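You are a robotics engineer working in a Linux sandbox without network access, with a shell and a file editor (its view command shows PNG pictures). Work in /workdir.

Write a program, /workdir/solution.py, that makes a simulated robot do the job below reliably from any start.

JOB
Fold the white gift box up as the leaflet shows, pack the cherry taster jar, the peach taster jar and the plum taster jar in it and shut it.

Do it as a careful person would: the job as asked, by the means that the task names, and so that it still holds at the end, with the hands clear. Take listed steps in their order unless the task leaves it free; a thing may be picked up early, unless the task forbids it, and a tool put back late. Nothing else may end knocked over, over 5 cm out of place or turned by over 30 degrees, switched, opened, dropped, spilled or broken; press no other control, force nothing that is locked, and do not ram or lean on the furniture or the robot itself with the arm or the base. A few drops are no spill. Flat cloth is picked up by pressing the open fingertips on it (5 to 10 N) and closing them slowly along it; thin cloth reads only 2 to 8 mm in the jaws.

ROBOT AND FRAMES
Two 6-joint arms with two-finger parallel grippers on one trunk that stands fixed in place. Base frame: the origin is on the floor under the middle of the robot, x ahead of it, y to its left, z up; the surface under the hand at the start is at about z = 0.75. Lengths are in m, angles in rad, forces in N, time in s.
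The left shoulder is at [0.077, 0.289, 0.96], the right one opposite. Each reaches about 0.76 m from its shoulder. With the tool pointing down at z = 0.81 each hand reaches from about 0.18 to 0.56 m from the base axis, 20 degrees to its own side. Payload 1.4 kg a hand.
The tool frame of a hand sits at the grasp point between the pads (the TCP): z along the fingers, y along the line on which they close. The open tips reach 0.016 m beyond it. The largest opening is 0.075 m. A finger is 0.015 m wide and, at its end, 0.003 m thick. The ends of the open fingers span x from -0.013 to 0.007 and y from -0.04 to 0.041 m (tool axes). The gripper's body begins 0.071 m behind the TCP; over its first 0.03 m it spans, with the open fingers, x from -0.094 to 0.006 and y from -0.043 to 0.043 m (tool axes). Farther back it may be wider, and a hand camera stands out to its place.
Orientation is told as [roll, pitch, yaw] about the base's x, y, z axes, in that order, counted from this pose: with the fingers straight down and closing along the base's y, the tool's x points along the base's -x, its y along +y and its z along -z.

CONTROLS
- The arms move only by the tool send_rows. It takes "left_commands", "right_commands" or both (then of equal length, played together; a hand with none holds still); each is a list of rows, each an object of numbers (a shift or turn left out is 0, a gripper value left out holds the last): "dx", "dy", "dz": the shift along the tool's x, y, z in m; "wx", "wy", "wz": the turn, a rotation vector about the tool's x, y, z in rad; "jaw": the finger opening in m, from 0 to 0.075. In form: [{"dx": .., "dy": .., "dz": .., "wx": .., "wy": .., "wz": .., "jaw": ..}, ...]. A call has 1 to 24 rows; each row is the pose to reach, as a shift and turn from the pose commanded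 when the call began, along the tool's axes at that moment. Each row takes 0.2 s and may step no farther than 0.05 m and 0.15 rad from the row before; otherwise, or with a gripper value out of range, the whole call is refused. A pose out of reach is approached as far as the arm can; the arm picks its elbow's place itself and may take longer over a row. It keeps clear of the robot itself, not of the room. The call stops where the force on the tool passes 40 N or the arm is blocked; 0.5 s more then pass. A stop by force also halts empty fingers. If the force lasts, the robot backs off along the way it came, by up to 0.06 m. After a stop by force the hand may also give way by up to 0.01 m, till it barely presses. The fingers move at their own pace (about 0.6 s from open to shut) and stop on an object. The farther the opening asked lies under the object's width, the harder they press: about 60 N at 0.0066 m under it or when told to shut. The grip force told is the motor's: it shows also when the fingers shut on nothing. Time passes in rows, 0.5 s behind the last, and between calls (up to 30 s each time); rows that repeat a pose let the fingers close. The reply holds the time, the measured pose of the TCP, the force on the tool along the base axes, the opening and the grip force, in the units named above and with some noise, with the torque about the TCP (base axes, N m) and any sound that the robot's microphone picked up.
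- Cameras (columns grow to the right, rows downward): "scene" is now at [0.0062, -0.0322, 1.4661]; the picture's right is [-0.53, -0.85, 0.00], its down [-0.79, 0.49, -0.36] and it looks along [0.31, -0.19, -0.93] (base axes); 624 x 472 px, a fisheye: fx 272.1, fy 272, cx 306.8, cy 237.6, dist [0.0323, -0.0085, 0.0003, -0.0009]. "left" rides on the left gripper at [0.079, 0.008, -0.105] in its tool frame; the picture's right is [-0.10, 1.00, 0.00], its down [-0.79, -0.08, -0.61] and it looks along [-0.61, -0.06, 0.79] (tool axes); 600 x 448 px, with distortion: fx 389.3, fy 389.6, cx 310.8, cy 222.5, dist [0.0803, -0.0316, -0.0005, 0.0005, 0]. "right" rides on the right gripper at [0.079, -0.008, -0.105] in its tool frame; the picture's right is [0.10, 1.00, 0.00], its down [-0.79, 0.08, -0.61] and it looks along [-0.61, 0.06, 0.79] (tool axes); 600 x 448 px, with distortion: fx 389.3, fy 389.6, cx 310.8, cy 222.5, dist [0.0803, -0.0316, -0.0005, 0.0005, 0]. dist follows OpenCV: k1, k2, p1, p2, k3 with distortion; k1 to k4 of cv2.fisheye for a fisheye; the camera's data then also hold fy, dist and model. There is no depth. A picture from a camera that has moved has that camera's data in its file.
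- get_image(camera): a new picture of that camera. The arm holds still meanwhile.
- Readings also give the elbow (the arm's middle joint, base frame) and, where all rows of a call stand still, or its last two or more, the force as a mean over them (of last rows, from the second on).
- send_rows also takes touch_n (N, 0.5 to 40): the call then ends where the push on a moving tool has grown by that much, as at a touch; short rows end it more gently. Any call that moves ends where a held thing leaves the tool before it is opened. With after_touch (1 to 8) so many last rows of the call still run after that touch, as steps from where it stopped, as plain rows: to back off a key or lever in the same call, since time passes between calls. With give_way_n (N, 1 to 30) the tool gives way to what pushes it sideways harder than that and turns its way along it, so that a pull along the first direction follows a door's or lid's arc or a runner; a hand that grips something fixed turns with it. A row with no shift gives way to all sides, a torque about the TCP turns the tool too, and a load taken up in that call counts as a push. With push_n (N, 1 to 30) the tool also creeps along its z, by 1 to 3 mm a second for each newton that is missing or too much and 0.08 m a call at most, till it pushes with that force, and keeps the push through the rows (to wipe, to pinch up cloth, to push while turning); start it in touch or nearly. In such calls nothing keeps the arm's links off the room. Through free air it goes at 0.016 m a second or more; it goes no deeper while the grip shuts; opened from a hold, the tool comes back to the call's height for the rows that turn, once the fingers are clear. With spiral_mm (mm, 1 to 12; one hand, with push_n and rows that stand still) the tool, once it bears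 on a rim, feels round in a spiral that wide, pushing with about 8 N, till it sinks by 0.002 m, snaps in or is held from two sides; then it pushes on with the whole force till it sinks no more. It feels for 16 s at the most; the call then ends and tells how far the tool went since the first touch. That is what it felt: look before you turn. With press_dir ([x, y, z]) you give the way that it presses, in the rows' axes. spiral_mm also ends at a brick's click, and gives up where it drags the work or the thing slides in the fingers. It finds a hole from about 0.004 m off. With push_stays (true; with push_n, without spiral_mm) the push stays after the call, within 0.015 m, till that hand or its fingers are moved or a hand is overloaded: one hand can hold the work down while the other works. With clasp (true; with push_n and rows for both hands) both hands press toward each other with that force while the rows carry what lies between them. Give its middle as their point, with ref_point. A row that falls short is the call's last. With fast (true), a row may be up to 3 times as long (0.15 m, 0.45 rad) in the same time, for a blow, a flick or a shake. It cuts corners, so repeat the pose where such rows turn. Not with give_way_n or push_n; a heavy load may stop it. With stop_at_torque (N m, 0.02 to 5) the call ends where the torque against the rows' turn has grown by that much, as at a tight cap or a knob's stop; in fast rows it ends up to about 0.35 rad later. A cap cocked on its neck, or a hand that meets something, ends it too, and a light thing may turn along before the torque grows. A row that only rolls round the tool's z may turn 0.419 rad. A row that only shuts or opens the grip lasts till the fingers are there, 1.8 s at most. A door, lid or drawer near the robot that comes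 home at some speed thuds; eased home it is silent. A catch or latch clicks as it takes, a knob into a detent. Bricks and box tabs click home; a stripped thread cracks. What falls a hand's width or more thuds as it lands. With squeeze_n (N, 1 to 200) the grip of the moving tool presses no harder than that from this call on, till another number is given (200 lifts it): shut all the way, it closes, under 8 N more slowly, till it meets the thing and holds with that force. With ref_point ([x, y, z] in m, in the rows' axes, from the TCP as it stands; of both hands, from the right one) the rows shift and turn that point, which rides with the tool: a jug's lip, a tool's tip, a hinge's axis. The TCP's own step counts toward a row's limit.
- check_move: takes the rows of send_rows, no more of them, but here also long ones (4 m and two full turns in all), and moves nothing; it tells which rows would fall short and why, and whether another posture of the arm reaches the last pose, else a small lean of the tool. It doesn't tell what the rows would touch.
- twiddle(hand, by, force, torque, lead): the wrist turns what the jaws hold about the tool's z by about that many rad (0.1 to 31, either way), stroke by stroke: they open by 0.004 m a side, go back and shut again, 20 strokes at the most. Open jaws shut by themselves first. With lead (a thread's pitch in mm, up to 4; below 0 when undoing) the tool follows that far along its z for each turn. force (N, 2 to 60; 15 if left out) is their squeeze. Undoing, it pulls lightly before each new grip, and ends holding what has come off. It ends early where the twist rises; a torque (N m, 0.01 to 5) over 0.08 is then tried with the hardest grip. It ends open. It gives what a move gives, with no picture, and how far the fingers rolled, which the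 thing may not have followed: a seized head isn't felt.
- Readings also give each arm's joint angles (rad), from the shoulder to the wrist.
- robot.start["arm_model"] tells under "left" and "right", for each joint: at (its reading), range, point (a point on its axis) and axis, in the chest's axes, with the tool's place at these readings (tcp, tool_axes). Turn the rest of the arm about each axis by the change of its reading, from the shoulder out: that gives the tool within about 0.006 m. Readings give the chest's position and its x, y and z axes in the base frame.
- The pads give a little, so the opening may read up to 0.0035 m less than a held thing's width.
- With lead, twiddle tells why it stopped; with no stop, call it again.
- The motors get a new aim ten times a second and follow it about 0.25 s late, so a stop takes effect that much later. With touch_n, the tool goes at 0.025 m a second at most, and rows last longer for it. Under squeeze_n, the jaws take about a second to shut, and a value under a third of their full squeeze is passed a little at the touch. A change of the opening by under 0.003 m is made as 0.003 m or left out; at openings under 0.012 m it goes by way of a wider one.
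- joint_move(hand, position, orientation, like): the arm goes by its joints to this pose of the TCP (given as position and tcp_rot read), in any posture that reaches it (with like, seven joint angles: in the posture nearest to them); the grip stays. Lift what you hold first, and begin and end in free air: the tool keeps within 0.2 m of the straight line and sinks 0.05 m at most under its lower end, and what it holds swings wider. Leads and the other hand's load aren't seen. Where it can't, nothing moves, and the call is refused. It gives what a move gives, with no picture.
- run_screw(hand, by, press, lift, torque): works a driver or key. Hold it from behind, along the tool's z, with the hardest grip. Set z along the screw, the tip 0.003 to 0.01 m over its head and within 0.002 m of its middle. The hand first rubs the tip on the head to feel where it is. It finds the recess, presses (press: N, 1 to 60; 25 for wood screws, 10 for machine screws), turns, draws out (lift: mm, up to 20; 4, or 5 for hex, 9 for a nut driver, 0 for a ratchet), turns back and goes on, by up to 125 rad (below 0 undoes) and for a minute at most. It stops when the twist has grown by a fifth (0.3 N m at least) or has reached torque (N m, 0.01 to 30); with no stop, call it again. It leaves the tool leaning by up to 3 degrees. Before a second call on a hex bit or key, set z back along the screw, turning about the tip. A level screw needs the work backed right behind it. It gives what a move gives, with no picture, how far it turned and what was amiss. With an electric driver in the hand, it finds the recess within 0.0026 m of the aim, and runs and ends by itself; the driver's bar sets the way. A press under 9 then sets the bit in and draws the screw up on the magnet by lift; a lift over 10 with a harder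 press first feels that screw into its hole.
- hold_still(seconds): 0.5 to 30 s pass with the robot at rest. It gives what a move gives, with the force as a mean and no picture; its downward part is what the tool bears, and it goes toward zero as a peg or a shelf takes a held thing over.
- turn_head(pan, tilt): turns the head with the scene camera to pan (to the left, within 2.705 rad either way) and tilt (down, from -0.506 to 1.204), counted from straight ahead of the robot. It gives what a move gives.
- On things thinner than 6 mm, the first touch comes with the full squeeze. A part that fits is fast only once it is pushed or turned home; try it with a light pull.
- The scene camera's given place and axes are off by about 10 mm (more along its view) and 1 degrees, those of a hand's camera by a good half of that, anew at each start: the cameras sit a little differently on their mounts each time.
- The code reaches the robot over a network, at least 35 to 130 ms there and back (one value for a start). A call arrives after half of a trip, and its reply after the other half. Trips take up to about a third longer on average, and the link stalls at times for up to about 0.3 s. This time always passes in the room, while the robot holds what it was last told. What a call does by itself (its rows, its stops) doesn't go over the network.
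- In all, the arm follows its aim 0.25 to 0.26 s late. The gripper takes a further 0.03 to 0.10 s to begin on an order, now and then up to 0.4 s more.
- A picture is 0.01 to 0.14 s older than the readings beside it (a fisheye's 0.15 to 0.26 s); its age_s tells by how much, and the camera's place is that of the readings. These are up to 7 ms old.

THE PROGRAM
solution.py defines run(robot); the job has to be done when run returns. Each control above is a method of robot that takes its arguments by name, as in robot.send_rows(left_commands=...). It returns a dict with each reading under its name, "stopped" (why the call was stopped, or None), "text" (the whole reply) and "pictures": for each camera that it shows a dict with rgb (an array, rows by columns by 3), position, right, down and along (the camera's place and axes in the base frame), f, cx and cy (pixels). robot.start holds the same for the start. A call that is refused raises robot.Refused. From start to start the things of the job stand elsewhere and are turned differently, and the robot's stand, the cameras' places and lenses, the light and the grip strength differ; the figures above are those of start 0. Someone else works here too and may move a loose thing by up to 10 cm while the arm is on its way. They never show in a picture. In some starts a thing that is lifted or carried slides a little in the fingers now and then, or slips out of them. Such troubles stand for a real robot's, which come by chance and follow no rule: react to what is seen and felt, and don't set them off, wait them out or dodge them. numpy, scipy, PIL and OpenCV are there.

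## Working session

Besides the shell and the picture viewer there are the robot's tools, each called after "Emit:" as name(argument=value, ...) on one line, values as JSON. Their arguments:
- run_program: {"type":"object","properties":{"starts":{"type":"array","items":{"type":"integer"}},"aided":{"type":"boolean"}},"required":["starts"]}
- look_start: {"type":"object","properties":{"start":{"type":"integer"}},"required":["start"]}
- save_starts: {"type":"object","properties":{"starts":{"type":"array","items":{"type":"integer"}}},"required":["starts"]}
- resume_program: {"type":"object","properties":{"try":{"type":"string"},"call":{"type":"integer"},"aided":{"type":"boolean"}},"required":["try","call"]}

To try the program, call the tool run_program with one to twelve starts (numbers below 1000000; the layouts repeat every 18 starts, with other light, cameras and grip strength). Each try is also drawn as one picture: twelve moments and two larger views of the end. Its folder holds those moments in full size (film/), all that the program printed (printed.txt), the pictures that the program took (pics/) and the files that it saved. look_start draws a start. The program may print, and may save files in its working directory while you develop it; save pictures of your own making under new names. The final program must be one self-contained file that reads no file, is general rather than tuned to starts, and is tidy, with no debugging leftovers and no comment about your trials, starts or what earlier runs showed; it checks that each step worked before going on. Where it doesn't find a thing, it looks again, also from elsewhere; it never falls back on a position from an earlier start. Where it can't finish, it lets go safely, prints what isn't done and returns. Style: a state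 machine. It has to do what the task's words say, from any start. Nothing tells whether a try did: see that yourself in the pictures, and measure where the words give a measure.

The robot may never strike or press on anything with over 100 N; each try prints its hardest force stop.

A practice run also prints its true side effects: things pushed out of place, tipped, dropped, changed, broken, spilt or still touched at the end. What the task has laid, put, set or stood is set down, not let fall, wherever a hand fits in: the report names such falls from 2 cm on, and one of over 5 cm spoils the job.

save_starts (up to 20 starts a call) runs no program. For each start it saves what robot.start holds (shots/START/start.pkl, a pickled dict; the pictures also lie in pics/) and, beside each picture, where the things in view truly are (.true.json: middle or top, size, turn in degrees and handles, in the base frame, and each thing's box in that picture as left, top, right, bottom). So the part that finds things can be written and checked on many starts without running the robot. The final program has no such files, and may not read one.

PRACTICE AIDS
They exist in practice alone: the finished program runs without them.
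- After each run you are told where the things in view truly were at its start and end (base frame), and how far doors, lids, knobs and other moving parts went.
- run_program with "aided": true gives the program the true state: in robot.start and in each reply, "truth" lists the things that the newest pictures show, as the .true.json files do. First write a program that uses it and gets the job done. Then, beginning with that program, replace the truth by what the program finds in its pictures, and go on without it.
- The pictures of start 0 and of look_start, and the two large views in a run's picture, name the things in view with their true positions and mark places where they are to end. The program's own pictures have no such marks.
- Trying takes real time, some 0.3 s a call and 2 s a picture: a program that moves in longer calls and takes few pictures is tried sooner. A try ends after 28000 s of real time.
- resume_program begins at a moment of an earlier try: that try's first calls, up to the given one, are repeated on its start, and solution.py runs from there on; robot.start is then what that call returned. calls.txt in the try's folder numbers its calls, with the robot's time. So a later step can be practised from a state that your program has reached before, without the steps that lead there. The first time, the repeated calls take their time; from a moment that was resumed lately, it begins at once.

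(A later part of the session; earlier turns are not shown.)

```bash
cd /workdir; cat src/step.py; sed -n 1,110p src/plan.py
```

```text
# ---------------------------------------------------------------- planning a step for one or two hands

class Key:
    """A pose of a hand in the frame of the box's seat, for many candidate plans at once.

    Keys are played by stage; those of two hands in the same stage are played together.
    """

    def __init__(self, stage, T, jaw, box, force=np.zeros(3), touched=(), depth=30 * MM, torque=np.zeros(3), gap=None,
                 speed=0.1, rest=0, **options):
        self.stage, self.T, self.jaw, self.box, self.touched, self.depth = stage, T, jaw, box, touched, depth
        self.force, self.torque = (np.broadcast_to(v, T.shape[:-2] + (3,)) for v in (force, torque))
        self.gap, self.fixed = np.broadcast_to(jaw if gap is None else gap, T.shape[:-2]), False
        self.pace = dict(speed=speed, rest=rest, **options)

    def load(self, seat):
        return np.concatenate([rotate(seat, self.force), rotate(seat, self.torque)], -1)


def moments(all_keys):
    """The keys in their order; each moment tells for the hands that move which of their keys they go to."""
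    order = []
    for stage in sorted({key.stage for keys in all_keys for key in keys}):
        lists = [[(hand, i) for i, key in enumerate(keys) if key.stage == stage] for hand, keys in enumerate(all_keys)]
        order += [dict(pairs) for pairs in zip(*filter(None, lists))]
    return order


class Job:
    """What the hands do in one step, the holding hand first, and the search for the details of their motions.

    A plan is a row of numbers: those of each motion, then the x, y and yaw of the box's seat.
    """

    def __init__(self, cell, *motions):
        self.cell, self.motions = cell, motions
        self.lo, self.hi = np.array([b for m in motions for b in m.bounds], float).T
        self.cuts = np.cumsum([len(m.bounds) for m in motions])

    def keys(self, x):
        """The keys of one plan, or without repetitions those of many."""
        all_keys = [m.keys(*part) for m, part in zip(self.motions, np.split(x.T, self.cuts))]
        if x.ndim > 1:
            all_keys = [list(dict.fromkeys(keys)) for keys in all_keys]
        for key in all_keys[-1]:
            if key.fixed:
                key.T = inv(on_table(*x.T[-3:])) @ key.T
        return all_keys

    def reach(self, arm, seats, keys):
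        """An arm's joint angles at its keys, how far they give there, and the room that is left to its limits."""
        T, load = seats @ np.array([key.T for key in keys]), np.array([key.load(seats) for key in keys])
        q, leeway = arm.solve(T)
        levers = arm.levers(q)
        give = (levers * load[..., None, :]).sum(-1) / STIFFNESS
        lag, tips = norm((levers[..., :3] * give[..., None]).sum(-2)), apply(T, TIP)
        borne = np.where(tips[..., 2] < TABLE + 10 * MM, self.cell.inside_table(tips) / (8 * MM), 9)
        jumps = abs(np.diff(q, axis=0)).max(2) * np.array([[a.fixed == b.fixed] for a, b in zip(keys, keys[1:])])
        rooms = [leeway / 0.07, arm.leeway(q + give) / 0.07, (78 * MM - lag) / (7 * MM), borne, (1.3 - jumps) / 0.25]
        return q, give, np.vstack(rooms).T

    def rooms(self, arms, x):
        """All the room that plans leave, and what else speaks against them."""
        seats, all_keys = on_table(*x[:, -3:].T), self.keys(x)
        rooms, centres, now, seen = [], [], {}, set()
        for arm, keys in zip(arms, all_keys):
            q, give, room = self.reach(arm, seats, keys)
            centres.append(both_balls(arm, q, np.array([key.gap for key in keys]), give))
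            rooms += [room, room_around(centres[-1], self.cell.things).min(0)]
        for moment in moments(all_keys):
            for hand, i in moment.items():
                now[hand] = all_keys[hand][i], centres[hand][:, i]
            box = all_keys[hand][i].box or box
            for key, at in now.values():
                if (id(key.T), key.gap.flat[0], id(box)) not in seen:
                    rooms.append(room_at(at[0], box, seats, key.touched, key.depth))
                    seen.add((id(key.T), key.gap.flat[0], id(box)))
            if len(now) == 2:
                rooms.append(room_between(now[0][1], now[1][1]))
        flaws = self.motions[0].strain(*all_keys)
        for m, part in zip(self.motions, np.split(x.T, self.cuts)):
            flaws = flaws + m.flaws(*part)
            rooms += [np.transpose([room]) for room in m.rooms(*part)]
        return np.hstack(rooms), np.transpose(flaws)

    def shortfalls(self, arms, x, lo, hi):
        rooms, flaws = self.rooms(arms, x)
        flaws = np.c_[flaws, (2 * (2 * x - lo - hi) / (hi - lo + 1e-6))[:, -3:]]
        return np.c_[lack(rooms), flaws, -flaws, self.cell.seat_lack(on_table(*x[:, -3:].T))]

    def guesses(self, arms, lo, hi, count):
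        """Random plans that are within easy reach: for each of some seats the best few of many draws for each hand."""
        seats = RANDOM.uniform(lo[-3:], hi[-3:], (400, 3))
        seats = seats[np.argsort(cost_of(self.cell.seat_lack(on_table(*seats.T))))[:40]]
        x = RANDOM.uniform(lo, hi, (1600, len(lo)))
        x[:, -3:] = np.repeat(seats, 40, 0)
        parts, total = [], 0
        for arm, keys, part in zip(arms, self.keys(x), np.split(x, self.cuts, 1)):
            cost = cost_of(lack(self.reach(arm, on_table(*x[:, -3:].T), keys)[2])).reshape(40, 40)
            best = (np.argsort(cost)[:, :5] + 40 * np.arange(40)[:, None]).ravel()
            parts.append(part[best])
            total = total + cost.ravel()[best]
        x = np.hstack(parts + [np.repeat(seats, 5, 0)])[np.argsort(total)[:100]]
        return x[np.argsort(cost_of(self.shortfalls(arms, x, lo, hi)))[:count]]

    def search(self, arms, place, span, rounds, first=None):
        """A plan for these arms, with the box's seat within a span of a place."""
        lo, hi = np.r_[self.lo, place - span], np.r_[self.hi, place + span]
        x = self.guesses(arms, lo, hi, rounds[0]) if first is None else [np.clip(first, lo, hi)]
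        return Choice(self, arms, *descend(lambda x: self.shortfalls(arms, x, lo, hi), x, lo, hi, rounds))

    def best(self, places=None, span=np.zeros(3), effort=2):
        """Search at each place with each arm in each part; search again while the best plan is cramped; then polish it."""
        rounds, arms = [5] * 3 + [3] * 3 + [1] * 3, self.cell.arms
        orders = [order for order in (arms, arms[::-1]) if all(arm.laden == m.laden for arm, m in zip(order, self.motions))]
        trials = [(order, np.array(place), span) for order in orders for place in places or [place_of(self.cell.box.seat())]]
        if not trials:
            raise Trouble("no hand is free")
        found = [self.search(*trial, rounds) for trial in trials]
        for _ in range(effort):
            first = cheapest(*found)
            for i in np.argsort([choice.cost for choice in found])[:2]:
                if first.room < 1 and found[i].cost < 4 * first.cost + 50:
                    found[i] = cheapest(found[i], self.search(*trials[i], rounds))
        i = np.argmin([choice.cost for choice in found])
        return self.search(*trials[i], [1] * 8, found[i].x)

    def brought_here(self, choice):
        """A plan for another seat, fitted to where the box is."""
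        return self.search(choice.arms, place_of(self.cell.box.seat()), np.zeros(3), [1] * 10, choice.x)


def cheapest(*choices):
    return min(choices, key=lambda choice: choice.cost)


class Choice:
    """A job with its details settled."""

    def __init__(self, job, arms, x, cost):
        self.job, self.arms, self.x, self.cost = job, arms, x, cost
        self.room = job.rooms(arms, x[None])[0].min()
        self.seat, self.keys = on_table(*x[-3:]), job.keys(x)
        self.good = self.room > 0.5 and cost < 40


# ---------------------------------------------------------------- room to move

# Balls (x, z or x, y, z, then radius) that fill a finger and the rest of a hand, in the tool frame.
FINGER = np.array([(-3.5, 13.5, 2), (3.5, 13.5, 2), (-10, 6, 2.5), (3.5, 6, 2.5), (-17, -3, 3), (-7, -3, 3), (3, -3, 3),
                   (-26, -13, 4), (-12, -13, 4), (2, -13, 4), (-37, -24, 6), (-18, -24, 6), (0, -24, 6),
                   (-55, -38, 8), (-37, -38, 8), (-19, -38, 8), (-2, -38, 8),
                   (-88, -54, 12), (-67, -52, 12), (-45, -54, 12), (-23, -54, 12), (-2, -54, 12)]) * MM
BODY = np.array([(x, y, -76, 19) for x in (-80, -44, -8) for y in (-28, 0, 28)]
                + [(-44, 0, -110, 33), (-44, 0, -150, 34), (0, 0, -122, 9), (22, 0, -122, 9), (44, 0, -122, 9),
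                   (84, 0, -112, 27)]) * MM
HAND = np.vstack([np.c_[FINGER[:, 0], s * FINGER[:, 2], FINGER[:, 1:]] for s in (1, -1)] + [BODY])
LOAD = np.array([0, 0, 11, 29]) * MM
OPENING = np.outer(np.repeat([0.5, -0.5, 0], [len(FINGER), len(FINGER), len(BODY)]), EY)
RADII = np.r_[HAND[:, 3], np.array([37, 40] + [42] * 10 + [45]) * MM].astype(np.float32)
DEPTH = np.r_[TIP[2] - HAND[:, 2], [0.2] * 4]
OUTER = len(DEPTH)
NEED = np.clip(2 * MM + 0.08 * DEPTH, 2 * MM, 14 * MM).astype(np.float32)
COARSE = np.flatnonzero((RADII > 7 * MM) | (RADII < 2.2 * MM))


def balls(arm, q, jaw, base=None):
    """The centres of the balls that fill an arm, from its fingertips back to its foot."""
    T, P, axes = arm.chain.forward(q)
    foot, shoulder, elbow, wrist, bend = np.moveaxis(P, -2, 0)[:5]
    back, steps = np.cross(unit(wrist - elbow), axes[..., 2, :]), np.linspace(0, 1, 5)
    links = [2 * bend - apply(T, arm.chain.wrist), bend] + [wrist + t * (elbow - wrist + back * 50 * MM) for t in steps]
    links += [elbow + t * (shoulder - elbow) for t in steps] + [foot]
    hand = apply(T, HAND[:, :3] + np.asarray(jaw)[..., None, None] * OPENING)
    centres = np.concatenate([hand, np.stack(links, -2)], -2).astype(np.float32)
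    return apply((arm.base() if base is None else base).astype(np.float32), centres)


def both_balls(arm, q, jaw, give=0):
    """An arm's balls as they truly lie and as the robot is told; both must keep clear of the other arm's."""
    return np.array([balls(arm, q, jaw), balls(arm, q - arm.bend(q) + give, jaw, np.eye(4))])


def standing(arm):
    return both_balls(arm, arm.q[None], arm.gap, arm.chain.inverse(arm.aim)[0] - arm.chain.inverse(arm.reading)[0])


class Slab:
    """An obstacle: a block that may lean along its x, or with a radius a round thing."""

    def __init__(self, x, y, yaw, length, width, top, radius=0.0, lean=0.0):
        self.seat, self.half, self.top, self.radius = on_table(x, y, yaw), np.array([length, width]) / 2, top, radius
        self.back = inv(self.seat).astype(np.float32)
        self.back[0] -= lean * self.back[2]

    def distance(self, pts):
        """How far points (3 by n) are from the block."""
        d = self.back[:3, :3] @ pts + self.back[:3, 3:]
        outside = lambda d: np.sqrt((np.maximum(d, 0) ** 2).sum(0)) + np.minimum(d.max(0), 0)
        return outside(np.array([outside(abs(d[:2]) - self.half[:, None].astype(np.float32)) - self.radius, d[2] - self.top]))


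ROBOT_BODY = [Slab(0, 0, 0, 0.32, 0.84, 0.15), Slab(0, 0, 0, 0.12, 0.12, 0.8)]


def columns(pts):
    return np.ascontiguousarray(pts.reshape(-1, 3).T, np.float32)


def gap_among(pts, obstacles):
    flat = columns(pts)
    return np.min([slab.distance(flat) for slab in obstacles] + [np.ones_like(flat[0])], 0).reshape(pts.shape[:-1])


# A room is a clearance in units of its need: 1 is the least that is comfortable.

def room_at(centres, box, seat, touched=(), depth=0):
    """The outer balls' room at the box; the fingers' ends may touch some panels."""
    local = apply(inv(seat).astype(np.float32), centres[:, :OUTER])
    gap = box.distance(columns(local), touched, np.tile(DEPTH < depth, len(local)))
    return (gap.reshape(-1, OUTER) - RADII[:OUTER]) / NEED


def room_around(centres, things):
    """The outer balls' room at things on the table and, true or told, at the robot's body."""
    outer = centres[..., :OUTER, :]
    gap = np.minimum(gap_among(outer[0], things), gap_among(outer, ROBOT_BODY).min(0))
    return (gap - RADII[:OUTER]) / (NEED + 6 * MM)


def room_between(a, b):
    """The room of one arm's coarse balls from the other arm."""
    a, b, radii = a[..., COARSE, :], b[..., COARSE, :], RADII[COARSE]
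    squares = -2 * a @ np.swapaxes(b, -1, -2)
    squares += (a * a).sum(-1)[..., None] + 1e-6
    squares += (b * b).sum(-1)[..., None, :]
    gaps = np.sqrt(squares, out=squares)
    gaps -= radii[:, None]
    return (gaps.min(-2).min(0) - radii) / (14 * MM)


def free_room(arm, q, jaw, other, box, things):
    """The rooms of an arm's postures among all that stands still."""
    centres = both_balls(arm, q, jaw)
    near = np.minimum(room_at(centres[0], box.local(), box.seat()), room_around(centres, things))
    trunk = (gap_among(centres[1, :, OUTER:], ROBOT_BODY[1:]) - RADII[OUTER:]) / (12 * MM)
    to_upper_arm = norm(centres[1, :, :len(HAND), None] - centres[1, :, None, -5:]).min(-1)
    shoulder = (to_upper_arm - RADII[:len(HAND)] - RADII[-1]) / (12 * MM)
    rooms = [near, room_between(standing(other), centres), trunk, shoulder]
    if arm.laden:
        jar = apply(arm.tool_at(q), LOAD[:3])
        gap = np.minimum(box.local().distance(columns(apply(inv(box.seat()), jar))), gap_among(jar, things))
        rooms.append((gap[:, None] - LOAD[3]) / (8 * MM))
    return np.hstack(rooms)
```

```bash
cd /workdir; cat exp/e49.py; cat exp/e48.py; cat exp/e46.py; cat src/trace.py; ls runs | tail -30; cat runs/084_start111/printed.txt | cut -c1-220 | head -90
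```

```text
def run(robot):
    c = restore(robot, BLOB, Traced)
    for a in c.arms:
        a.read(robot.start); a.aim, a.jaw = a.reading, 0
    c.box = Box(on_table(0.418, 0.192, -86 * DEG)).folded({"front": 22, "back": 42})
    c.loose = ["back"]
    send = c.rig.send
    def fine(paths, options):
        if not (c.step is FOLDING[3] and "move_together" in c.rig.__dict__ and FINE[0]):
            return send(paths, options)
        n = min(24, len(next(iter(paths.values()))))
        for i in range(0, n, 4):
            r = send({a: p[i:min(i + 4, n)] for a, p in paths.items()}, options)
            if r is not None: return r + i
            c.rig.take(c.rig.robot.get_image(camera="scene") and c.rig.reply)
            note(c.rig, '   . .', list(paths)[-1], c.box.seat())
    FINE = [True]
    c.rig.send = fine
    c.STOP = lambda c: c.box["front"] > 78 and c.step is FOLDING[4] or c.counts[FOLDING[3]] >= 2 and not c.loose
    c.run(State.INSPECT)
def run(robot):
    c = Traced(Counted(robot))
    c.LIMIT = 800
    c.STOP = lambda c: c.box["front"] > 78 and c.step is FOLDING[4]
    c.run()
def run(robot):
    Traced(Counted(robot)).run()


import traceback
CPU = time.process_time
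_locate, _stays, ME, _print = locate, stays, [], print


def print(*a, **k):
    with open('log.txt', 'a') as f:
        _print(*a, file=f)


def locate(shapes, expected, spread, others=(), anywhere=False):
    t, c = CPU(), ME[0]
    r = _locate(shapes, expected, spread, others, anywhere)
    c.keep('look', shapes, expected=(expected.T, expected.angles), spread=spread, others=[b.angles for b in others], lost=anywhere, got=(r.box.T, r.box.angles))
    state_text(c.rig.reply)
    s = ''
    if 'box' in TRUE:
        tb = true_box(); d = (r.box.angles - tb.angles) / DEG
        s = 'ERR %.0f %.0f y%.1f ' % (*(r.box.T[:2, 3] - tb.T[:2, 3]) * 1000, wrap(heading(r.box.T) - heading(tb.T)) / DEG) + ' '.join('%s%+d' % (short(p.name), v) for p, v in zip(PANELS, d) if abs(v) > 4)
    c.say('look%d sh%.2f' % (len(shapes), r.share), box_text(r.box), s, 'cpu %.0f' % (CPU() - t))
    return r


def stays(shapes, box):
    r, c = _stays(shapes, box), ME[0]
    if not r:
        c.say('ALARM', box_text(box).split('box')[1], '| true', state_text(c.rig.reply))
        c.keep('moved', shapes, expected=(box.T, box.angles))
    return r


class Traced(Packer):
    LIMIT = 2700
    STOP = None
    crashes = 0

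    def __init__(self, robot):
        Packer.__init__(self, robot)
        ME[:] = [self]
        rig = self.rig
        def take(reply):
            Rig.take(rig, reply)
            extra = [l for l in reply['text'].split('\n') if l and not l.startswith(('stops so', 'left_', 'right_', 'clock', 'chest', 'head', 'left joints', 'right joints'))]
            if extra or reply['stopped']:
                self.say('TEXT n%d' % rig.robot.n, ' '.join(extra)[:420], *(['F', reply['left_ft_force'], reply['right_ft_force']] if reply['stopped'] else []), *([reply['left_joint angles'], reply['right_joint angles']] if 'would meet' in reply['text'] else []))
            return reply
        rig.take = take

    def clock(self):
        return self.rig.reply['clock']

    def say(self, *a):
        print('%d' % self.clock(), *a)

    def run(self, state=State.SURVEY):
        Packer.run(self, state)
        self.say('END', self.left(), state_text(self.rig.reply), 'cpu %d' % CPU())
        _print('END %d' % self.clock(), self.left()[:2], 'troubles', self.counts['troubles'], 'crashes', self.crashes)

    def advance(self, state):
        if self.clock() > self.LIMIT or self.crashes > 2 or (self.STOP and self.STOP(self)):
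            return State.END
        if state is State.PLAN:
            checkpoint(self, clicked=[s.title for s in self.clicked])
        self.say('--', state.name, 'n%d' % self.rig.robot.n, (self.step.title if state is State.FOLD else self.wanted if 'JAR' in state.name else ''))
        try:
            return Packer.advance(self, state)
        except Exception:
            print(traceback.format_exc()); self.crashes += 1
            return State.RECOVER

    def on_calibrate(self):
        r = Packer.on_calibrate(self)
        self.say('cal', box_text(self.box), '|', state_text(self.rig.reply))
        return r

    def on_plan(self):
        t = CPU()
        r = Packer.on_plan(self)
        if r is not State.FINISH:
            ch = self.choice
            self.say('plan %s: %s cost %.0f room %.2f cpu %d' % (self.wanted or self.step.title, ch.arms[0].side[0], ch.cost, ch.room, CPU() - t),
                     '-> (%.2f %.2f %d)' % (*ch.seat[:2, 3], heading(ch.seat) / DEG) if r is State.RESEAT else '')
        return r

    def keep(self, tag, shapes, **more):
        sights = [(dict(s.sight.view.__dict__, rgb=cv2.imencode('.jpg', s.sight.view.rgb, [1, 97])[1]), s.sight.T, zlib.compress((s.sight.hidden > 0).tobytes())) for s in shapes]
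        cams = [next(getattr(k, 'side', 'scene') for k, p in self.palettes.items() if p is s.palette) for s in shapes]
        pickle.dump(dict(sights=sights, cams=cams, true=dict(TRUE), table=self.table, **more), open('%s%d.pkl' % (tag, self.rig.robot.n), 'wb'))

    def perform(self, choice):
        self.say('do', '+'.join(type(m).__name__ for m in choice.job.motions), choice.arms[0].side[0], ' '.join('%.2f' % v if abs(v) < 10 else '%d' % v for v in choice.x))
        rig, seat = self.rig, self.box.seat()
        def noted(motions, **pace):
            r = Rig.move_together(rig, motions, **pace)
            if len(motions) > 1 or 'speed' in pace:
                note(rig, '   .', list(motions)[-1], seat)
            return r
        rig.move_together = noted
        try:
            Packer.perform(self, choice)
        finally:
            del rig.move_together

    def see_jar(self, sight, around, span):
        score, foot = find_jar(sight, self.wanted, self.level_at(around), span)
        r = Packer.see_jar(self, sight, around, span)
        true = [t['centre'] for n, t in TRUE.items() if isinstance(n, str) and self.wanted in n and 'centre' in t]
        self.say('jar %s %.2f' % (self.wanted, score), (self.jars[self.wanted] if r else foot).round(3), 'true', true)
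        return r
078_start45
078_start46
078_start47
079_start48
079_start49
079_start50
079_start51
079_start52
079_start53
080_start67
080_start69
080_start70
080_start71
081_start109
081_start110
081_start116
081_start120
082_start111
082_start112
082_start119
082_start126
082_start133
082_start135
082_start139
082_start142
083_start111
083_start126
083_start129
083_start139
084_start111
END 561 ['crease the front wall', 'crease the back wall'] troubles 0 crashes 0
```

```bash
cd /workdir; cat src/rig.py; cat src/geo.py | sed -n 1,132p
```

```text
# ---------------------------------------------------------------- the robot

class Rig:
    """Moves the arms along paths of true joint angles, and takes pictures."""

    def __init__(self, robot):
        self.robot = robot
        self.arms = [Arm(robot.start, side) for side in ("left", "right")]
        self.scene_error = np.zeros(6)
        self.reply, self.clicks = robot.start, 0

    def other(self, arm):
        return self.arms[arm is self.arms[0]]

    def take(self, reply):
        self.reply = reply
        self.clicks += "click" in reply["text"]
        for arm in self.arms:
            arm.read(reply)
        return reply

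    def rows(self, ways, speed):
        """For each arm the aims of its joints and its opening in every row, along straight lines between given ones."""
        ways = {arm: np.vstack([arm.aims, way]) for arm, way in ways.items()}
        stops = np.arange(len(next(iter(ways.values()))))
        along = lambda way, t: np.stack([np.interp(t, stops, k) for k in way.T], -1)
        t, steps = np.linspace(0, stops[-1], 16 * stops[-1] + 1), []
        for arm, way in ways.items():
            fine = along(way, t)
            T = arm.chain.forward(fine[:, :6])[0]
            steps += [norm(np.diff(T[:, :3, 3], axis=0)) / (0.2 * speed),
                      norm(rotvec(T[1:, :3, :3] @ np.swapaxes(T[:-1, :3, :3], 1, 2))) / min(0.13, 1.2 * speed),
                      np.abs(np.diff(fine[:, :6], axis=0)).max(1) / 0.16, np.abs(np.diff(fine[:, 6])) / 0.02]
        count = np.r_[0, np.cumsum(np.max(steps, 0) + 1e-6)]
        t = np.interp(np.linspace(0, count[-1], int(count[-1]) + 2)[1:], count, t)
        return {arm: along(way, t) for arm, way in ways.items()}

    def send(self, paths, options):
        """One call's worth of rows; gives how many were done before a stop or one that fell short, else None."""
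        commands, poses = {}, {}
        for arm, path in paths.items():
            poses[arm] = np.array([arm.aim, *arm.chain.forward(path[:24, :6])[0]])
            commands[arm.side + "_commands"] = rows = []
            for D, jaw in zip(inv(arm.aim) @ poses[arm][1:], path[:, 6]):
                rows.append(dict(zip(("dx", "dy", "dz", "wx", "wy", "wz"), map(float, np.r_[D[:3, 3], rotvec(D[:3, :3])]))))
                if abs(jaw - arm.jaw) > 4 * MM or (jaw == path[-1, 6] and jaw != arm.jaw):
                    rows[-1]["jaw"] = arm.jaw = float(np.clip(jaw, 0, WIDE))
            arm.aim = poses[arm][-1]
        reply = self.take(self.robot.send_rows(**commands, **options))
        if reply["stopped"]:
            row = re.search(r"stopped in row (\d+)", reply["text"])
            done = int(row[1]) - 1 if row else len(rows) - 1
            for arm in self.arms:
                arm.aim = arm.reading
            for arm, path in paths.items():
                arm.jaw = path[done, 6]
            return done
        short = re.search(r"out of reach.*?row (\d+).*?short by ([\d.]+) m and ([\d.]+) rad", reply["text"])
        if short:
            for arm in paths:
                last, missed = poses[arm][int(short[1]) - 1:][:2]
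                step = difference(missed, last)
                lost = (float(short[2]) + 0.1 * float(short[3])) / (norm(step[3:]) + 0.1 * norm(step[:3]) + 1e-9)
                arm.aim, arm.astray = nudged(last, max(1 - lost, 0) * step), True
            return int(short[1]) - 1

    def follow(self, ways, speed, rest=0, persist=0, **options):
        """Play aims of the joints; so many times go on although something slid out from between the fingers."""
        idle = {arm: arm.aims[None] for arm in self.arms if arm not in ways}
        paths = {arm: np.vstack([path] + [path[-1]] * rest) for arm, path in self.rows(ways, speed).items()}
        for first in range(0, len(next(iter(paths.values()))), 24):
            done = self.send({arm: path[first:] for arm, path in paths.items()}, options)
            if done is not None:
                slid = "left the tool" in str(self.reply["stopped"])
                if slid and idle:
                    self.send(self.rows(idle, speed), {})
                rest_of_way = {arm: path[first + done:] for arm, path in paths.items()}
                return bool(slid and persist) and self.follow(rest_of_way, speed, rest, persist - 1, **options)
        return True

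    def move_together(self, motions, speed=0.18, dwell=0, exact=False, **options):
        """Take arms through true joint angles, leaning on the soft joints so that the fingertips exert given loads."""
        ways = {arm: np.c_[qs - arm.bend(qs) + arm.give(qs, loads) + arm.trim, np.broadcast_to(jaws, len(qs))]
                for arm, (qs, jaws, loads) in motions.items()}
        done = self.follow(ways, speed, **options)
        if done and dwell:
            self.take(self.robot.hold_still(seconds=dwell))
        for arm in motions if done and exact else ():
            self.home_in(arm, motions[arm][0][-1])
        return done

    def home_in(self, arm, q):
        """Add to an arm's aims what friction keeps its joints short of some angles."""
        miss = lambda: norm(apply(arm.tool_at(q), TIP) - apply(arm.tool, TIP))
        for _ in range(3):
            if 1.5 * MM < miss() < 14 * MM:
                arm.trim = arm.trim + q - arm.q
                self.move(arm, q, rest=1)
        if miss() > 8 * MM:
            raise Trouble("the %s hand meets something" % arm.side)

    def settle(self, arm):
        """In free air, tell an arm its pose anew if a row has fallen short."""
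        if arm.astray:
            T, angles = arm.reading, self.reply[arm.side + "_joint angles"]
            turned = Rotation.from_matrix(T[:3, :3] @ DOWN).as_euler("xyz")
            try:
                self.take(self.robot.joint_move(hand=arm.side, position=T[:3, 3].tolist(), orientation=turned.tolist(),
                                                like=list(angles)))
                arm.aim, arm.astray = T, False
            except self.robot.Refused:
                pass

    def move(self, arm, qs, jaws=None, **options):
        return self.move_together({arm: (np.atleast_2d(qs), arm.jaw if jaws is None else jaws, np.zeros(6))}, **options)

    def sight(self, arm=None):
        """A picture from a hand's camera, or from the scene camera, with the camera's true pose."""
        name = arm.side if arm else "scene"
        view = View(self.robot.get_image(camera=name)["pictures"][name])
        T = arm.camera(view.T) if arm else nudged(view.T, self.scene_error)
        return Sight(view, T, np.vstack([np.c_[balls(a, a.q, a.gap), RADII] for a in self.arms]))


# ---------------------------------------------------------------- the box

CARD = 3 * MM
CREASE = 1.9  # N m to be asked for per metre of crease


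class Panel:
    """One panel of the flat blank: its outline, and the crease that joins it to its parent."""

    def __init__(self, name, parent, pivot, out, outline, creases):
        self.name, self.parent = name, parent
        self.kind = name if isinstance(name, str) else name[0]
        self.pivot = np.r_[np.array(pivot) * MM, CARD / 2]
        self.out = np.r_[out, 0.0]
        self.axis = np.cross(self.out, EZ)
        self.outline = np.array(outline, float) * MM
        self.creases = creases
        self.moment = CREASE * np.ptp(self.outline @ self.axis[:2])
        hull = cv2.convexHull(self.outline.astype(np.float32))[:, 0]
        along = np.roll(hull, -1, 0) - hull
        self.normals = unit(np.c_[along[:, 1], -along[:, 0]]).astype(np.float32)
        self.offsets = (self.normals * hull).sum(1)

    def beyond(self, pts):
        """How far points (3 by n) of the flat frame lie outside the outline."""
        return (self.normals @ pts[:2] - self.offsets[:, None]).max(0)


def make_panels():
    """The mailer's blank; x runs along the front wall, y toward the lid, sizes in millimetres."""
    def both(half):
        return half + [(-x, y) for x, y in half[::-1]]

    def flip(outline, sx, sy=1):
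        return [(sx * x, sy * y) for x, y in outline]

    ear = [(90.5, 54.3), (133, 54.3), (137.2, 58.5), (137.2, 94.4), (112.3, 108.7), (90.5, 110.3)]
    wing = [(82.5, 114.5), (90, 116), (99, 119.5), (108, 125.3), (117, 133.5), (125, 143.5), (133.7, 156.5),
            (133.7, 186.8), (82.5, 205)]
    inner = [(160.8, -48.7), (219.8, -45.7), (219.8, -9), (222.8, -9), (222.8, 9), (219.8, 9), (219.8, 45.7), (160.8, 48.7)]
    notch = [(90.5, -51.5), (90.5, -112.4), (10.5, -112.4), (7.4, -105), (0.1, -101.9)]
    tuck = [(77.4, 211.4), (77.4, 245.5), (74.6, 256), (66.9, 263.7), (56.4, 266.5)]
    panels = [Panel("floor", None, (0, 0), (1, 0), both([(93.3, -51.5), (93.3, 51.5)]), (0, 1, 2, 3)),
              Panel("front", "floor", (0, -51.5), (0, -1), both(notch), (0, 8, 9)),
              Panel("back", "floor", (0, 51.5), (0, 1), both([(90.5, 51.5), (90.5, 112.4)]), (0, 1, 2, 3)),
              Panel("lid", "back", (0, 112.4), (0, 1), both([(82.5, 112.4), (82.5, 211.4)]), (0, 1, 2, 3)),
              Panel("tuck", "lid", (0, 211.4), (0, 1), both(tuck), (9,))]
    for s in (1, -1):
        out = (s, 0)
        panels += [
            Panel(("front ear", s), "front", (89.6 * s, 0), out, flip(ear, s, -1), (5,)),
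            Panel(("back ear", s), "back", (89.6 * s, 0), out, flip(ear, s), (5,)),
            Panel(("wing", s), "lid", (81.6 * s, 0), out, flip(wing, s), (8,)),
            Panel(("outer", s), "floor", (93.3 * s, 0), out,
                  flip([(93.3, -52.8), (154.3, -52.8), (154.3, 52.8), (93.3, 52.8)], s), (1, 3)),
            Panel(("top", s), ("outer", s), (154.3 * s, 0), out,
                  flip([(154.3, -49), (160.8, -49), (160.8, 49), (154.3, 49)], s), (1, 3)),
            Panel(("inner", s), ("top", s), (160.8 * s, 0), out, flip(inner, s), (7,))]
    return panels


PANELS = make_panels()
INDEX = {p.name: i for i, p in enumerate(PANELS)}
CREASE_AXES = np.array([p.axis for p in PANELS])


class Box:
    """The pose of the box's floor, the angle of every crease, and where these carry each panel."""

    def __init__(self, T, angles=None):
        self.T = T
        self.angles = np.zeros(len(PANELS)) if angles is None else np.array(angles, float)
        frames = [T]
        for p, R in zip(PANELS[1:], turn(CREASE_AXES * self.angles[:, None])[1:]):
            frames.append(frames[INDEX[p.parent]] @ pose(R, p.pivot - R @ p.pivot))
        self.frames = np.array(frames)

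    def __getitem__(self, name):
        return self.angles[INDEX[name]] / DEG

    def folded(self, changes):
        angles = self.angles.copy()
        for name, degrees in changes.items():
            angles[INDEX[name]] = degrees * DEG
        return Box(self.T, angles)

    def at(self, T):
        return Box(T, self.angles)

    def spot(self, name, x, y, z):
        """Where a point of a panel is, given in millimetres on the flat blank; z is 0 on its outer face."""
        return rotate(self.frames[INDEX[name]], vec(x, y, z) * MM) + self.frames[INDEX[name], :3, 3]

    def corners(self):
        return [apply(F, np.c_[p.outline, np.zeros(len(p.outline))]) for p, F in zip(PANELS, self.frames)]

    def rim(self):
        """Points along all panels' outlines, those at the floor's corners first."""
        frames = self.frames[EDGE_PANEL[::5]]
        return np.vstack([self.corners()[0], rotate(frames, vec(*EDGE_POINT[::5].T, 0)) + frames[:, :3, 3]])

    def seat(self):
        """Where the floor lies when it is pressed flat on the table."""
        normal = self.T[:3, 2]
        level = turn(unit(np.cross(normal, EZ)) * np.arccos(min(normal[2], 1))) @ self.T[:3, :3]
        low = np.array([0, -np.sign(self.T[2, 1]) * 51.5 * MM, 0])
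        return on_table(*(apply(self.T, low) - level @ low)[:2], heading(level))

    def flat(self, name="floor"):
        """The box in the frame of its seat, with one panel lying on the table."""
        return self.at(inv(self.frames[INDEX[name]]) @ self.T)

    def local(self):
        """The box as it lies, in the frame of its seat."""
        return self.at(inv(self.seat()) @ self.T)

    @cached_property
    def raised(self):
        """The panels that don't lie on the table, each with the pose that takes it back to the flat blank."""
        backs = inv(self.frames).astype(np.float32)
        return [(p, F) for p, F, corners in zip(PANELS, backs, self.corners()) if corners[:, 2].max() > CARD]

    def distance(self, pts, touched=(), free=False):
        """How far points (3 by n) in the seat's frame are from the table and from every raised panel."""
        nearest = pts[2] - np.float32(CARD / 2)
        for p, F in self.raised:
            flat = F[:3, :3] @ pts + F[:3, 3:]
            gap = np.hypot(np.maximum(p.beyond(flat), 0), flat[2] - CARD / 2)
            nearest = np.minimum(nearest, gap + free if p.name in touched else gap)
        return nearest - CARD / 2
```

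```bash
cd /workdir; W=200 python3 tools/log.py 084 111 -v | head -90; cat tools/log.py; grep -n "def note" -A22 src/dbg.py
```

```text
439 -- INSPECT n53
439 L.82 F=25 B=42 (.421 .194 y-87) E3,2 B+42
444 L.92  (.421 .194 y-87) E3,2 
444 -- PLAN n59
444 P crease front wall: l 7 .79 cpu 2
444 -- FOLD n59 crease front wall
451 do Press+Sweep l -.86 17 .14 -.30 3.38 24 -105 -.53 .50 3.24 80 -99 -.24 .05 3.65 .42 .19 -1.52
452    . . l -5,20,14 F 1,0,-2 g0 ft1/1 | F=27 B=42 (418 192 y-87 t0)
452    . l -5,20,14 F 1,0,-2 g0 ft1/1 | F=27 B=42 (418 192 y-87 t0)
454    . . l -10,14,2 F 0,-2,-11 g0 ft13/2 | F=27 B=42 (418 192 y-87 t0)
456    . . l -10,14,1 F 0,-3,-19 g0 ft19/1 | F=27 B=42 (418 192 y-87 t0)
456    . l -10,14,1 F 0,-3,-19 g0 ft19/1 | F=27 B=42 (418 192 y-87 t0)
458    . . r 151,19,132 F 0,0,1 g0 ft20/6 | F=27 B=42 (418 192 y-87 t0)
459    . . r 78,-23,132 F 0,0,-1 g0 ft20/2 | F=27 B=42 (418 192 y-87 t0)
461    . . r 48,-132,53 F -2,2,-3 g0 ft20/2 | F=27 B=42 (418 192 y-87 t0)
462    . . r 20,-103,20 F -1,1,-2 g0 ft19/1 | F=27 B=42 (418 192 y-87 t0)
464    . . r 21,-74,48 F 0,1,1 g0 ft18/3 | F=65 B=42 (418 192 y-87 t0)
466    . . r 34,-13,84 F 0,0,-2 g0 ft19/2 | F=40 B=42 (418 192 y-87 t0)
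467    . . r 69,1,33 F 0,0,-1 g0 ft19/6 | F=40 B=42 (418 192 y-87 t0)
469    . . r 87,-10,2 F 0,0,-3 g0 ft18/10 | F=40 B=42 (418 192 y-87 t0)
469    . r 87,-10,2 F 0,0,-3 g0 ft18/10 | F=40 B=42 (418 192 y-87 t0)
470    . . r 87,-10,1 F 0,2,-11 g0 ft19/11 | F=40 B=42 (418 192 y-87 t0)
472    . . r 87,-10,1 F 0,2,-11 g0 ft18/11 | F=40 B=42 (418 192 y-87 t0)
484    . r 87,-10,1 F 0,2,-11 g0 ft19/10 | F=40 B=42 (418 192 y-87 t0)
486    . . r 87,-12,18 F 0,-1,1 g0 ft18/13 | F=40 B=42 (418 192 y-87 t0)
487    . . r 98,-11,88 F 0,-1,1 g0 ft20/1 | F=40 B=42 (418 192 y-87 t0)
487    . r 98,-11,88 F 0,-1,1 g0 ft20/1 | F=40 B=42 (418 192 y-87 t0)
489    . . l -3,18,9 F 0,0,0 g0 ft3/1 | F=40 B=42 (418 192 y-87 t0)
490    . . l -6,26,39 F -1,0,2 g0 ft5/0 | F=40 B=42 (418 192 y-87 t0)
490    . l -6,26,39 F -1,0,2 g0 ft5/0 | F=40 B=42 (418 192 y-87 t0)
490 -- INSPECT n97
490 L.92 F=41 (.419 .194 y-87) E1,2 
499 L.77  (.420 .194 y-87) E2,2 
499 -- PLAN n103
499 P crease front wall: l 7 .78 cpu 2
499 -- FOLD n103 crease front wall
508 do Press+Sweep l -2.25 19 .38 -.06 1.01 24 -105 -.63 .52 2.62 80 -99 -.07 .20 1.26 .42 .19 -1.51
510    . . l -5,22,14 F 1,0,-2 g0 ft1/2 | F=40 B=42 (418 192 y-87 t0)
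510    . l -5,22,14 F 1,0,-2 g0 ft1/2 | F=40 B=42 (418 192 y-87 t0)
512    . . l -9,16,2 F 0,-2,-12 g0 ft14/1 | F=40 B=42 (418 192 y-87 t0)
513    . . l -9,15,1 F 0,-3,-19 g0 ft19/3 | F=40 B=42 (418 192 y-87 t0)
513    . l -9,15,1 F 0,-3,-19 g0 ft19/3 | F=40 B=42 (418 192 y-87 t0)
515    . . r 82,-67,180 F 1,0,0 g0 ft19/3 | F=40 B=42 (418 192 y-87 t0)
517    . . r 81,-6,178 F -1,1,-1 g0 ft19/1 | F=40 B=42 (418 192 y-87 t0)
519    . . r 62,-49,124 F -2,1,-2 g0 ft18/5 | F=40 B=42 (418 192 y-87 t0)
520    . . r 50,-129,58 F -1,0,-1 g0 ft19/3 | F=40 B=42 (418 192 y-87 t0)
522    . . r 20,-99,32 F -1,1,-2 g0 ft19/4 | F=40 B=42 (418 192 y-87 t0)
524    . . r 19,-71,54 F 1,1,1 g0 ft18/7 | F=72 B=42 (418 192 y-87 t0)
525    . . r 28,-17,80 F 0,0,-1 g0 ft18/5 | F=40 B=42 (418 192 y-87 t0)
527    . . r 50,0,55 F 0,0,0 g0 ft19/12 | F=40 B=42 (418 192 y-87 t0)
528    . . r 75,1,19 F 0,-1,1 g0 ft18/8 | F=40 B=42 (418 192 y-87 t0)
530    . . r 87,-3,3 F 0,0,-3 g0 ft18/7 | F=40 B=42 (418 192 y-87 t0)
530    . r 87,-3,3 F 0,0,-3 g0 ft18/7 | F=40 B=42 (418 192 y-87 t0)
531    . . r 88,-3,1 F 1,2,-10 g0 ft19/11 | F=40 B=42 (418 192 y-87 t0)
533    . . r 88,-3,1 F 1,2,-10 g0 ft18/12 | F=40 B=42 (418 192 y-87 t0)
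546    . r 88,-3,1 F 1,2,-10 g0 ft19/11 | F=40 B=42 (418 192 y-87 t0)
547    . . r 88,-8,19 F 0,0,1 g0 ft18/14 | F=40 B=42 (418 192 y-87 t0)
549    . . r 87,-19,85 F 0,0,1 g0 ft18/7 | F=40 B=42 (418 192 y-87 t0)
549    . r 87,-19,85 F 0,0,1 g0 ft18/7 | F=40 B=42 (418 192 y-87 t0)
550    . . l -7,18,7 F 0,0,0 g0 ft7/2 | F=40 B=42 (418 192 y-87 t0)
551    . . l -17,20,40 F 0,0,1 g0 ft0/1 | F=40 B=42 (418 192 y-87 t0)
551    . l -17,20,40 F 0,0,1 g0 ft0/1 | F=40 B=42 (418 192 y-87 t0)
551 -- INSPECT n145
551 L.82 F=60 rbe=-8 rO=11 lfe=-12 (.415 .193 y-88) E-3,1 F+20 rbe-8 rO+10 lfe-12
561 L.75 F=40 TK=21 lfe=2 lI=3 (.420 .195 y-87) E2,3 TK+20
Not done: crease front wall; crease back wall; fold right front ear in; fold right back ear in; fold left front ear in; fold left back ear in; raise right side wall; raise left side wall; roll right s
561 END ['crease front wall', 'crease back wall', 'fold right front ear in', 'fold right back ear in', 'fold left front ear in', 'fold left back ear in', 'raise right side wall', 'raise left side wall
#!/usr/bin/env python3
# log.py RUN START [from to] [-v]: compact log
import sys,re,glob,os
a=[x for x in sys.argv[1:] if x[0]!='-']; v='-v' in sys.argv
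d=glob.glob('/workdir/runs/%s_start%s'%(a[0],a[1]))[0]
f=d+'/log.txt' if os.path.exists(d+'/log.txt') else d+'/printed.txt'
lo,hi=(int(a[2]),int(a[3])) if len(a)>2 else (0,1e9)
t=0; last={}
for l in open(f):
    l=l.rstrip(); m=re.match(r'(\d+) ',l)
    if m: t=int(m[1])
    if not lo<=t<=hi: continue
    if not v and ('   . ' in l or re.match(r'\d+ (--|do) ',l)): continue
    if not v and ' look1 ' in l[:12] and float(l.split()[2][2:])>0.45: continue
    if ' look' in l[:12] and ' box(' in l:
        head,rest=l.split(' box(',1); w=head.split(); cur=dict(x.split('=') for x in w[3:] if '=' in x)
        ch=' '.join('%s=%s'%(k,x) for k,x in cur.items() if abs(int(x)-int(last.get(k,0)))>4); last=cur
        p=rest.split(')')[0].split(); e=rest.split('ERR')[1].split() if 'ERR' in rest else []
        bad=[x for x in e[3:-2] if abs(int(re.search(r'[+-]\d+',x)[0]))>6]
        l='%s L%s %s (%s %s %s) E%s %s'%(w[0],w[2][3:],ch,p[0][1:],p[1],p[3],','.join(e[:2]),' '.join(bad))
    l=l.replace('plan ','P ').replace(' the ',' ').replace('cost ','').replace('room ','').replace('0.','.')
    print(l[:int(os.environ.get('W',170))])
44:def note(rig, tag, arm=None, B=None):
45-    r = rig.reply
46-    s = ''
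47-    if arm is not None:
48-        Bi = np.eye(4) if B is None else inv(B)
49-        s = '%s %d,%d,%d F %d,%d,%d g%d' % (arm.side[0], *np.round(apply(Bi @ arm.tool, TIP) * 1000), *np.round(Bi[:3, :3] @ arm.push()), round(arm.gap * 1000))
50-        s += ' ft%d/%d' % (norm(np.array(r['left_ft_force'])), norm(np.array(r['right_ft_force'])))
51-    print('%d %s %s | %s' % (r['clock'], tag, s, state_text(r)))
52-
53-
54-VERBOSE = True
55-import pickle, base64, zlib, time
56-
57-
58-class Counted:
59-    def __init__(self, robot, start=None, n=0):
60-        self.robot, self.n, self.start, self.Refused = robot, n, start or robot.start, robot.Refused
61-
62-    def __getattr__(self, name):
63-        f = getattr(self.robot, name)
64-        def call(**k):
65-            self.n += 1
66-            r = f(**k)
```

```bash
cd /workdir; cat tools/common.py; cat tools/ideal.py; grep -n "def give" -B1 -A12 src/kin.py; grep -n "def levers" -A12 src/kin.py; grep -n "STIFFNESS =" src/kin.py; grep -h "do Press+Sweep" runs/07[89]*/log.txt runs/080*/log.txt runs/083*/log.txt | awk 'NF>0' | cut -c1-130 | grep -E " -9[4-9] " | head -40
```

```text
import sys,pickle,json,glob,os
for _f in ('kin','cam','geo','track','look','find','plan','rig','step','motions','jobs','cal','cell','main','dbg'): exec(open(f'/workdir/src/{_f}.py').read())
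np.set_printoptions(precision=3,suppress=True,linewidth=200)
def start(s): return pickle.load(open(f'/workdir/shots/{s}/start.pkl','rb'))
from PIL import Image
def loadpic(f):
    d=json.load(open(f.replace('.png','.json'))); d['rgb']=np.array(Image.open(f).convert('RGB')); return View(d)
def save(img,f='view/a.png'): Image.fromarray(img).save('/workdir/'+f)
def tile(ims,cols=3,scale=1):
    h=max(i.shape[0] for i in ims); w=max(i.shape[1] for i in ims); cols=min(cols,len(ims))
    M=np.zeros((h*((len(ims)+cols-1)//cols),w*cols,3),np.uint8)
    for i,im in enumerate(ims): M[h*(i//cols):h*(i//cols)+im.shape[0],w*(i%cols):w*(i%cols)+im.shape[1]]=im
    return M if scale==1 else cv2.resize(M,None,fx=scale,fy=scale,interpolation=cv2.INTER_AREA if scale<1 else cv2.INTER_CUBIC)
def overlay(v,box,T,im=None,col=(0,255,0),text=''):
    im=v.rgb.copy() if im is None else im
    k,X=visible_edges(box,v,T)[:2]
    if len(k):
        for p in v.project(X,T): cv2.circle(im,(int(round(p[0]*4)),int(round(p[1]*4))),4,col,-1,cv2.LINE_AA,2)
    cv2.putText(im,text,(3,14),0,0.5,(255,255,0),1)
    return im
exec(open('/workdir/tools/fake.py').read())
def cell_from(f,cls=None):
    d=pickle.load(open(f,'rb')); fk=Fake(0)
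    for k,v in zip(('left','right'),d['arms']): fk.T[k]=v[3]; fk.gap[k]=v[4]
    return restore(fk,d,cls)
def load_sight(d,T,hidden):
    v=View.__new__(View); v.__dict__.update(d); s=Sight(v,T,np.zeros((0,4))); s.hidden=hidden.astype(np.float32); return s
def load_look(f):
    d=pickle.load(open(f,'rb')); sights=[]
    for v,T,h in d['sights']:
        v=dict(v,rgb=cv2.imdecode(v['rgb'],1)); sights.append(load_sight(v,T,np.frombuffer(zlib.decompress(h),bool).reshape(v['rgb'].shape[:2])))
    run=os.path.dirname(f); n=int(re.findall(r'\d+',os.path.basename(f))[0])
    cps=sorted(glob.glob(run+'/cp*.pkl'),key=lambda g:abs(int(re.findall(r'\d+',os.path.basename(g))[0])-n))
    d['cell']=cell_from(cps[0]); d['sights']=sights; d['expected']=Box(*d['expected']); TRUE.clear(); TRUE.update(d['true']); d['truth']=true_box()
    return d
def numbered(pat): return sorted(glob.glob(pat),key=lambda g:(os.path.dirname(g),int(re.findall(r'\d+',os.path.basename(g))[0])))
def pic_file(run,st,call):
    d=f'/workdir/runs/{run}_start{st}'; calls=[int(l.split()[0]) for l in open(d+'/calls.txt') if 'get_image' in l]
    fs=[f for f in numbered(d+'/pics/*.png')][3:]
    return fs[calls.index(call)]
def rgb_of(f): return np.array(Image.open(f).convert('RGB'))
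# the state machine with ideal outcomes, for seats and reach
exec(open('/workdir/tools/common.py').read())
class Ideal(Packer):
    def on_inspect(self):
        b=self.box; lying='back' if 2<b['back']<35 else 'floor'
        f=Box(np.eye(4),b.angles).flat(lying); self.box=f.at(b.seat()@f.T)
        if self.real:
            for arm in sorted(self.arms,key=lambda arm:-arm.tool[2,3]):
                g=None if arm.laden else self.viewpoint(arm,self.loose,[self.box])
                if g is None: self.park(arm); self.log.append('noview')
                else: self.travel(arm,g,keep_other=False)
        return State.PLAN
    def shapes(self,arms): return None
    def disturbed(self,s): return False
    def approach(self,ch):
        if self.real: return Packer.approach(self,ch)
        return ch.arms[0]
    def park(self,*arms):
        if self.real: Packer.park(self,*arms)
    def perform(self,ch):
        if self.real: return Packer.perform(self,ch)
        seat=self.box.seat()
        for k in ch.keys[0]:
            if k.box: self.box=k.box.at(seat@k.box.T)
    def on_fold(self):
        ch=self.choice; self.log.append('%s%s:%s%.0f/%.1f'%('!'*(not ch.good),'+'.join(short(k) for k in list(self.step.outcome)[:1]),ch.arms[0].side[0],ch.cost,ch.room))
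        if not ch.good and VERBOSE: explain(ch)
        r=Packer.on_fold(self)
        if self.step.latches: self.clicked.add(self.step)
        return r
    def plan_move(self,goal):
        ch=Packer.plan_move(self,goal)
        if ch is None: self.log.append("NOMOVE"); return None
        end=self.box.seat()@[k.box for k in ch.keys[0] if k.box][-1].T
        st=np.array([self.box.seat()@k.box.seat() for k in ch.keys[0] if k.box]); room=self.seat_room(st).min()
        self.log.append('>(%.2f,%.2f,%d)%s%s'%(*end[:2,3],heading(end)/DEG,'~'*int(apart(end,goal)>0.01),'' if room>0.5 else 'ROOM%.1f'%room)); return ch
    def on_pick_jar(self):
        ch=self.choice; self.log.append('%sjar:%s%.0f/%.1f'%('!'*(not ch.good),ch.arms[0].side[0],ch.cost,ch.room))
        if not ch.good and VERBOSE: explain(ch)
        self.packed[self.wanted]=self.delivery()[0]; del self.jars[self.wanted]; return State.PLAN
    def worn_out(self,w,m): return Packer.worn_out(self,w,m)
def layout(s,real=False):
    c=cell_from('/workdir/runs/076_start31/cp52.pkl',Ideal); c.real=real; c.log=[]
    d=pickle.load(open(f'/workdir/surveys/{s}.pkl','rb')); c.rig.sight=lambda:load_sight(d['view'],d['T'],d['hidden'])
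    c.real=False; c.box=Box(c.survey_table()); c.real=real; return c
if __name__=='__main__' and len(sys.argv)>1:
    VERBOSE=int(os.environ.get('V',0))
    for s in map(int,sys.argv[1:]):
        c=layout(s,bool(os.environ.get('REAL'))); t=time.time(); c.counts['troubles']=22; c.run(State.PLAN)
        print('== %d %.0fs moves %d sim %.0f:'%(s,time.time()-t,sum(x[0]=='>' for x in c.log),c.rig.robot.robot.clock),' '.join(c.log),flush=True)
245-
246:    def give(self, q, load):
247-        """How far the soft joints trail their aims while the fingertips exert a force and a torque."""
248-        return (self.levers(q) * load[..., None, :]).sum(-1) / STIFFNESS
241:    def levers(self, q):
242-        """How each joint moves and turns the fingertips."""
243-        T, points, axes = self.chain.forward(q)
244-        return np.concatenate([np.cross(axes, apply(T, TIP)[..., None, :] - points), axes], -1)
245-
246-    def give(self, q, load):
247-        """How far the soft joints trail their aims while the fingertips exert a force and a torque."""
248-        return (self.levers(q) * load[..., None, :]).sum(-1) / STIFFNESS
168:STIFFNESS = np.array([80.0, 80, 80, 10, 10, 10])
555 do Press+Sweep l -53 28 0.00 -0.18 0.12 -54 -100 0.02 0.75 -0.56 -55 -96 -0.03 0.61 -0.49 0.38 0.09 0.47
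384 do Press+Sweep l 30 4.89 0.00 -0.00 0.79 30 -101 0.19 0.91 -0.05 30 -99 0.19 0.91 -0.05 0.42 0.11 -0.19
532 do Press+Sweep l -35 19 -0.05 -0.04 0.44 -33 -104 0.27 0.55 -0.28 -46 -98 0.11 0.74 -0.25 0.40 0.02 0.28
414 do Press+Sweep l -54 18 0.04 -0.18 0.25 -57 -104 0.19 0.48 -0.10 -46 -98 -0.01 0.74 -0.23 0.40 0.06 0.41
458 do Press+Sweep l -41 26 -0.04 -0.24 -0.01 -38 -100 -0.07 0.61 -0.26 -50 -97 -0.03 0.61 -0.17 0.39 0.08 0.39
348 do Press+Sweep l 43 29 -0.14 -0.23 -0.08 46 -101 0.32 0.59 -0.33 26 -98 -0.00 0.55 -0.20 0.40 0.04 0.34
222 do Press+Sweep l -32 -6.75 0.00 -0.00 0.80 -32 -105 0.03 0.86 -0.05 -32 -98 0.04 0.86 -0.05 0.41 0.11 0.46
443 do Press+Sweep r 71 22 -0.02 -0.18 3.07 71 -102 0.22 0.60 -3.03 59 -97 0.13 0.96 -3.15 0.40 0.12 -2.73
333 do Press+Sweep l -71 26 -0.05 -0.24 -0.03 -71 -100 0.25 0.84 0.50 -73 -94 0.06 0.61 -0.04 0.41 0.00 -0.04grep: runs/07[89]*/log.txt: No such file or directory
```

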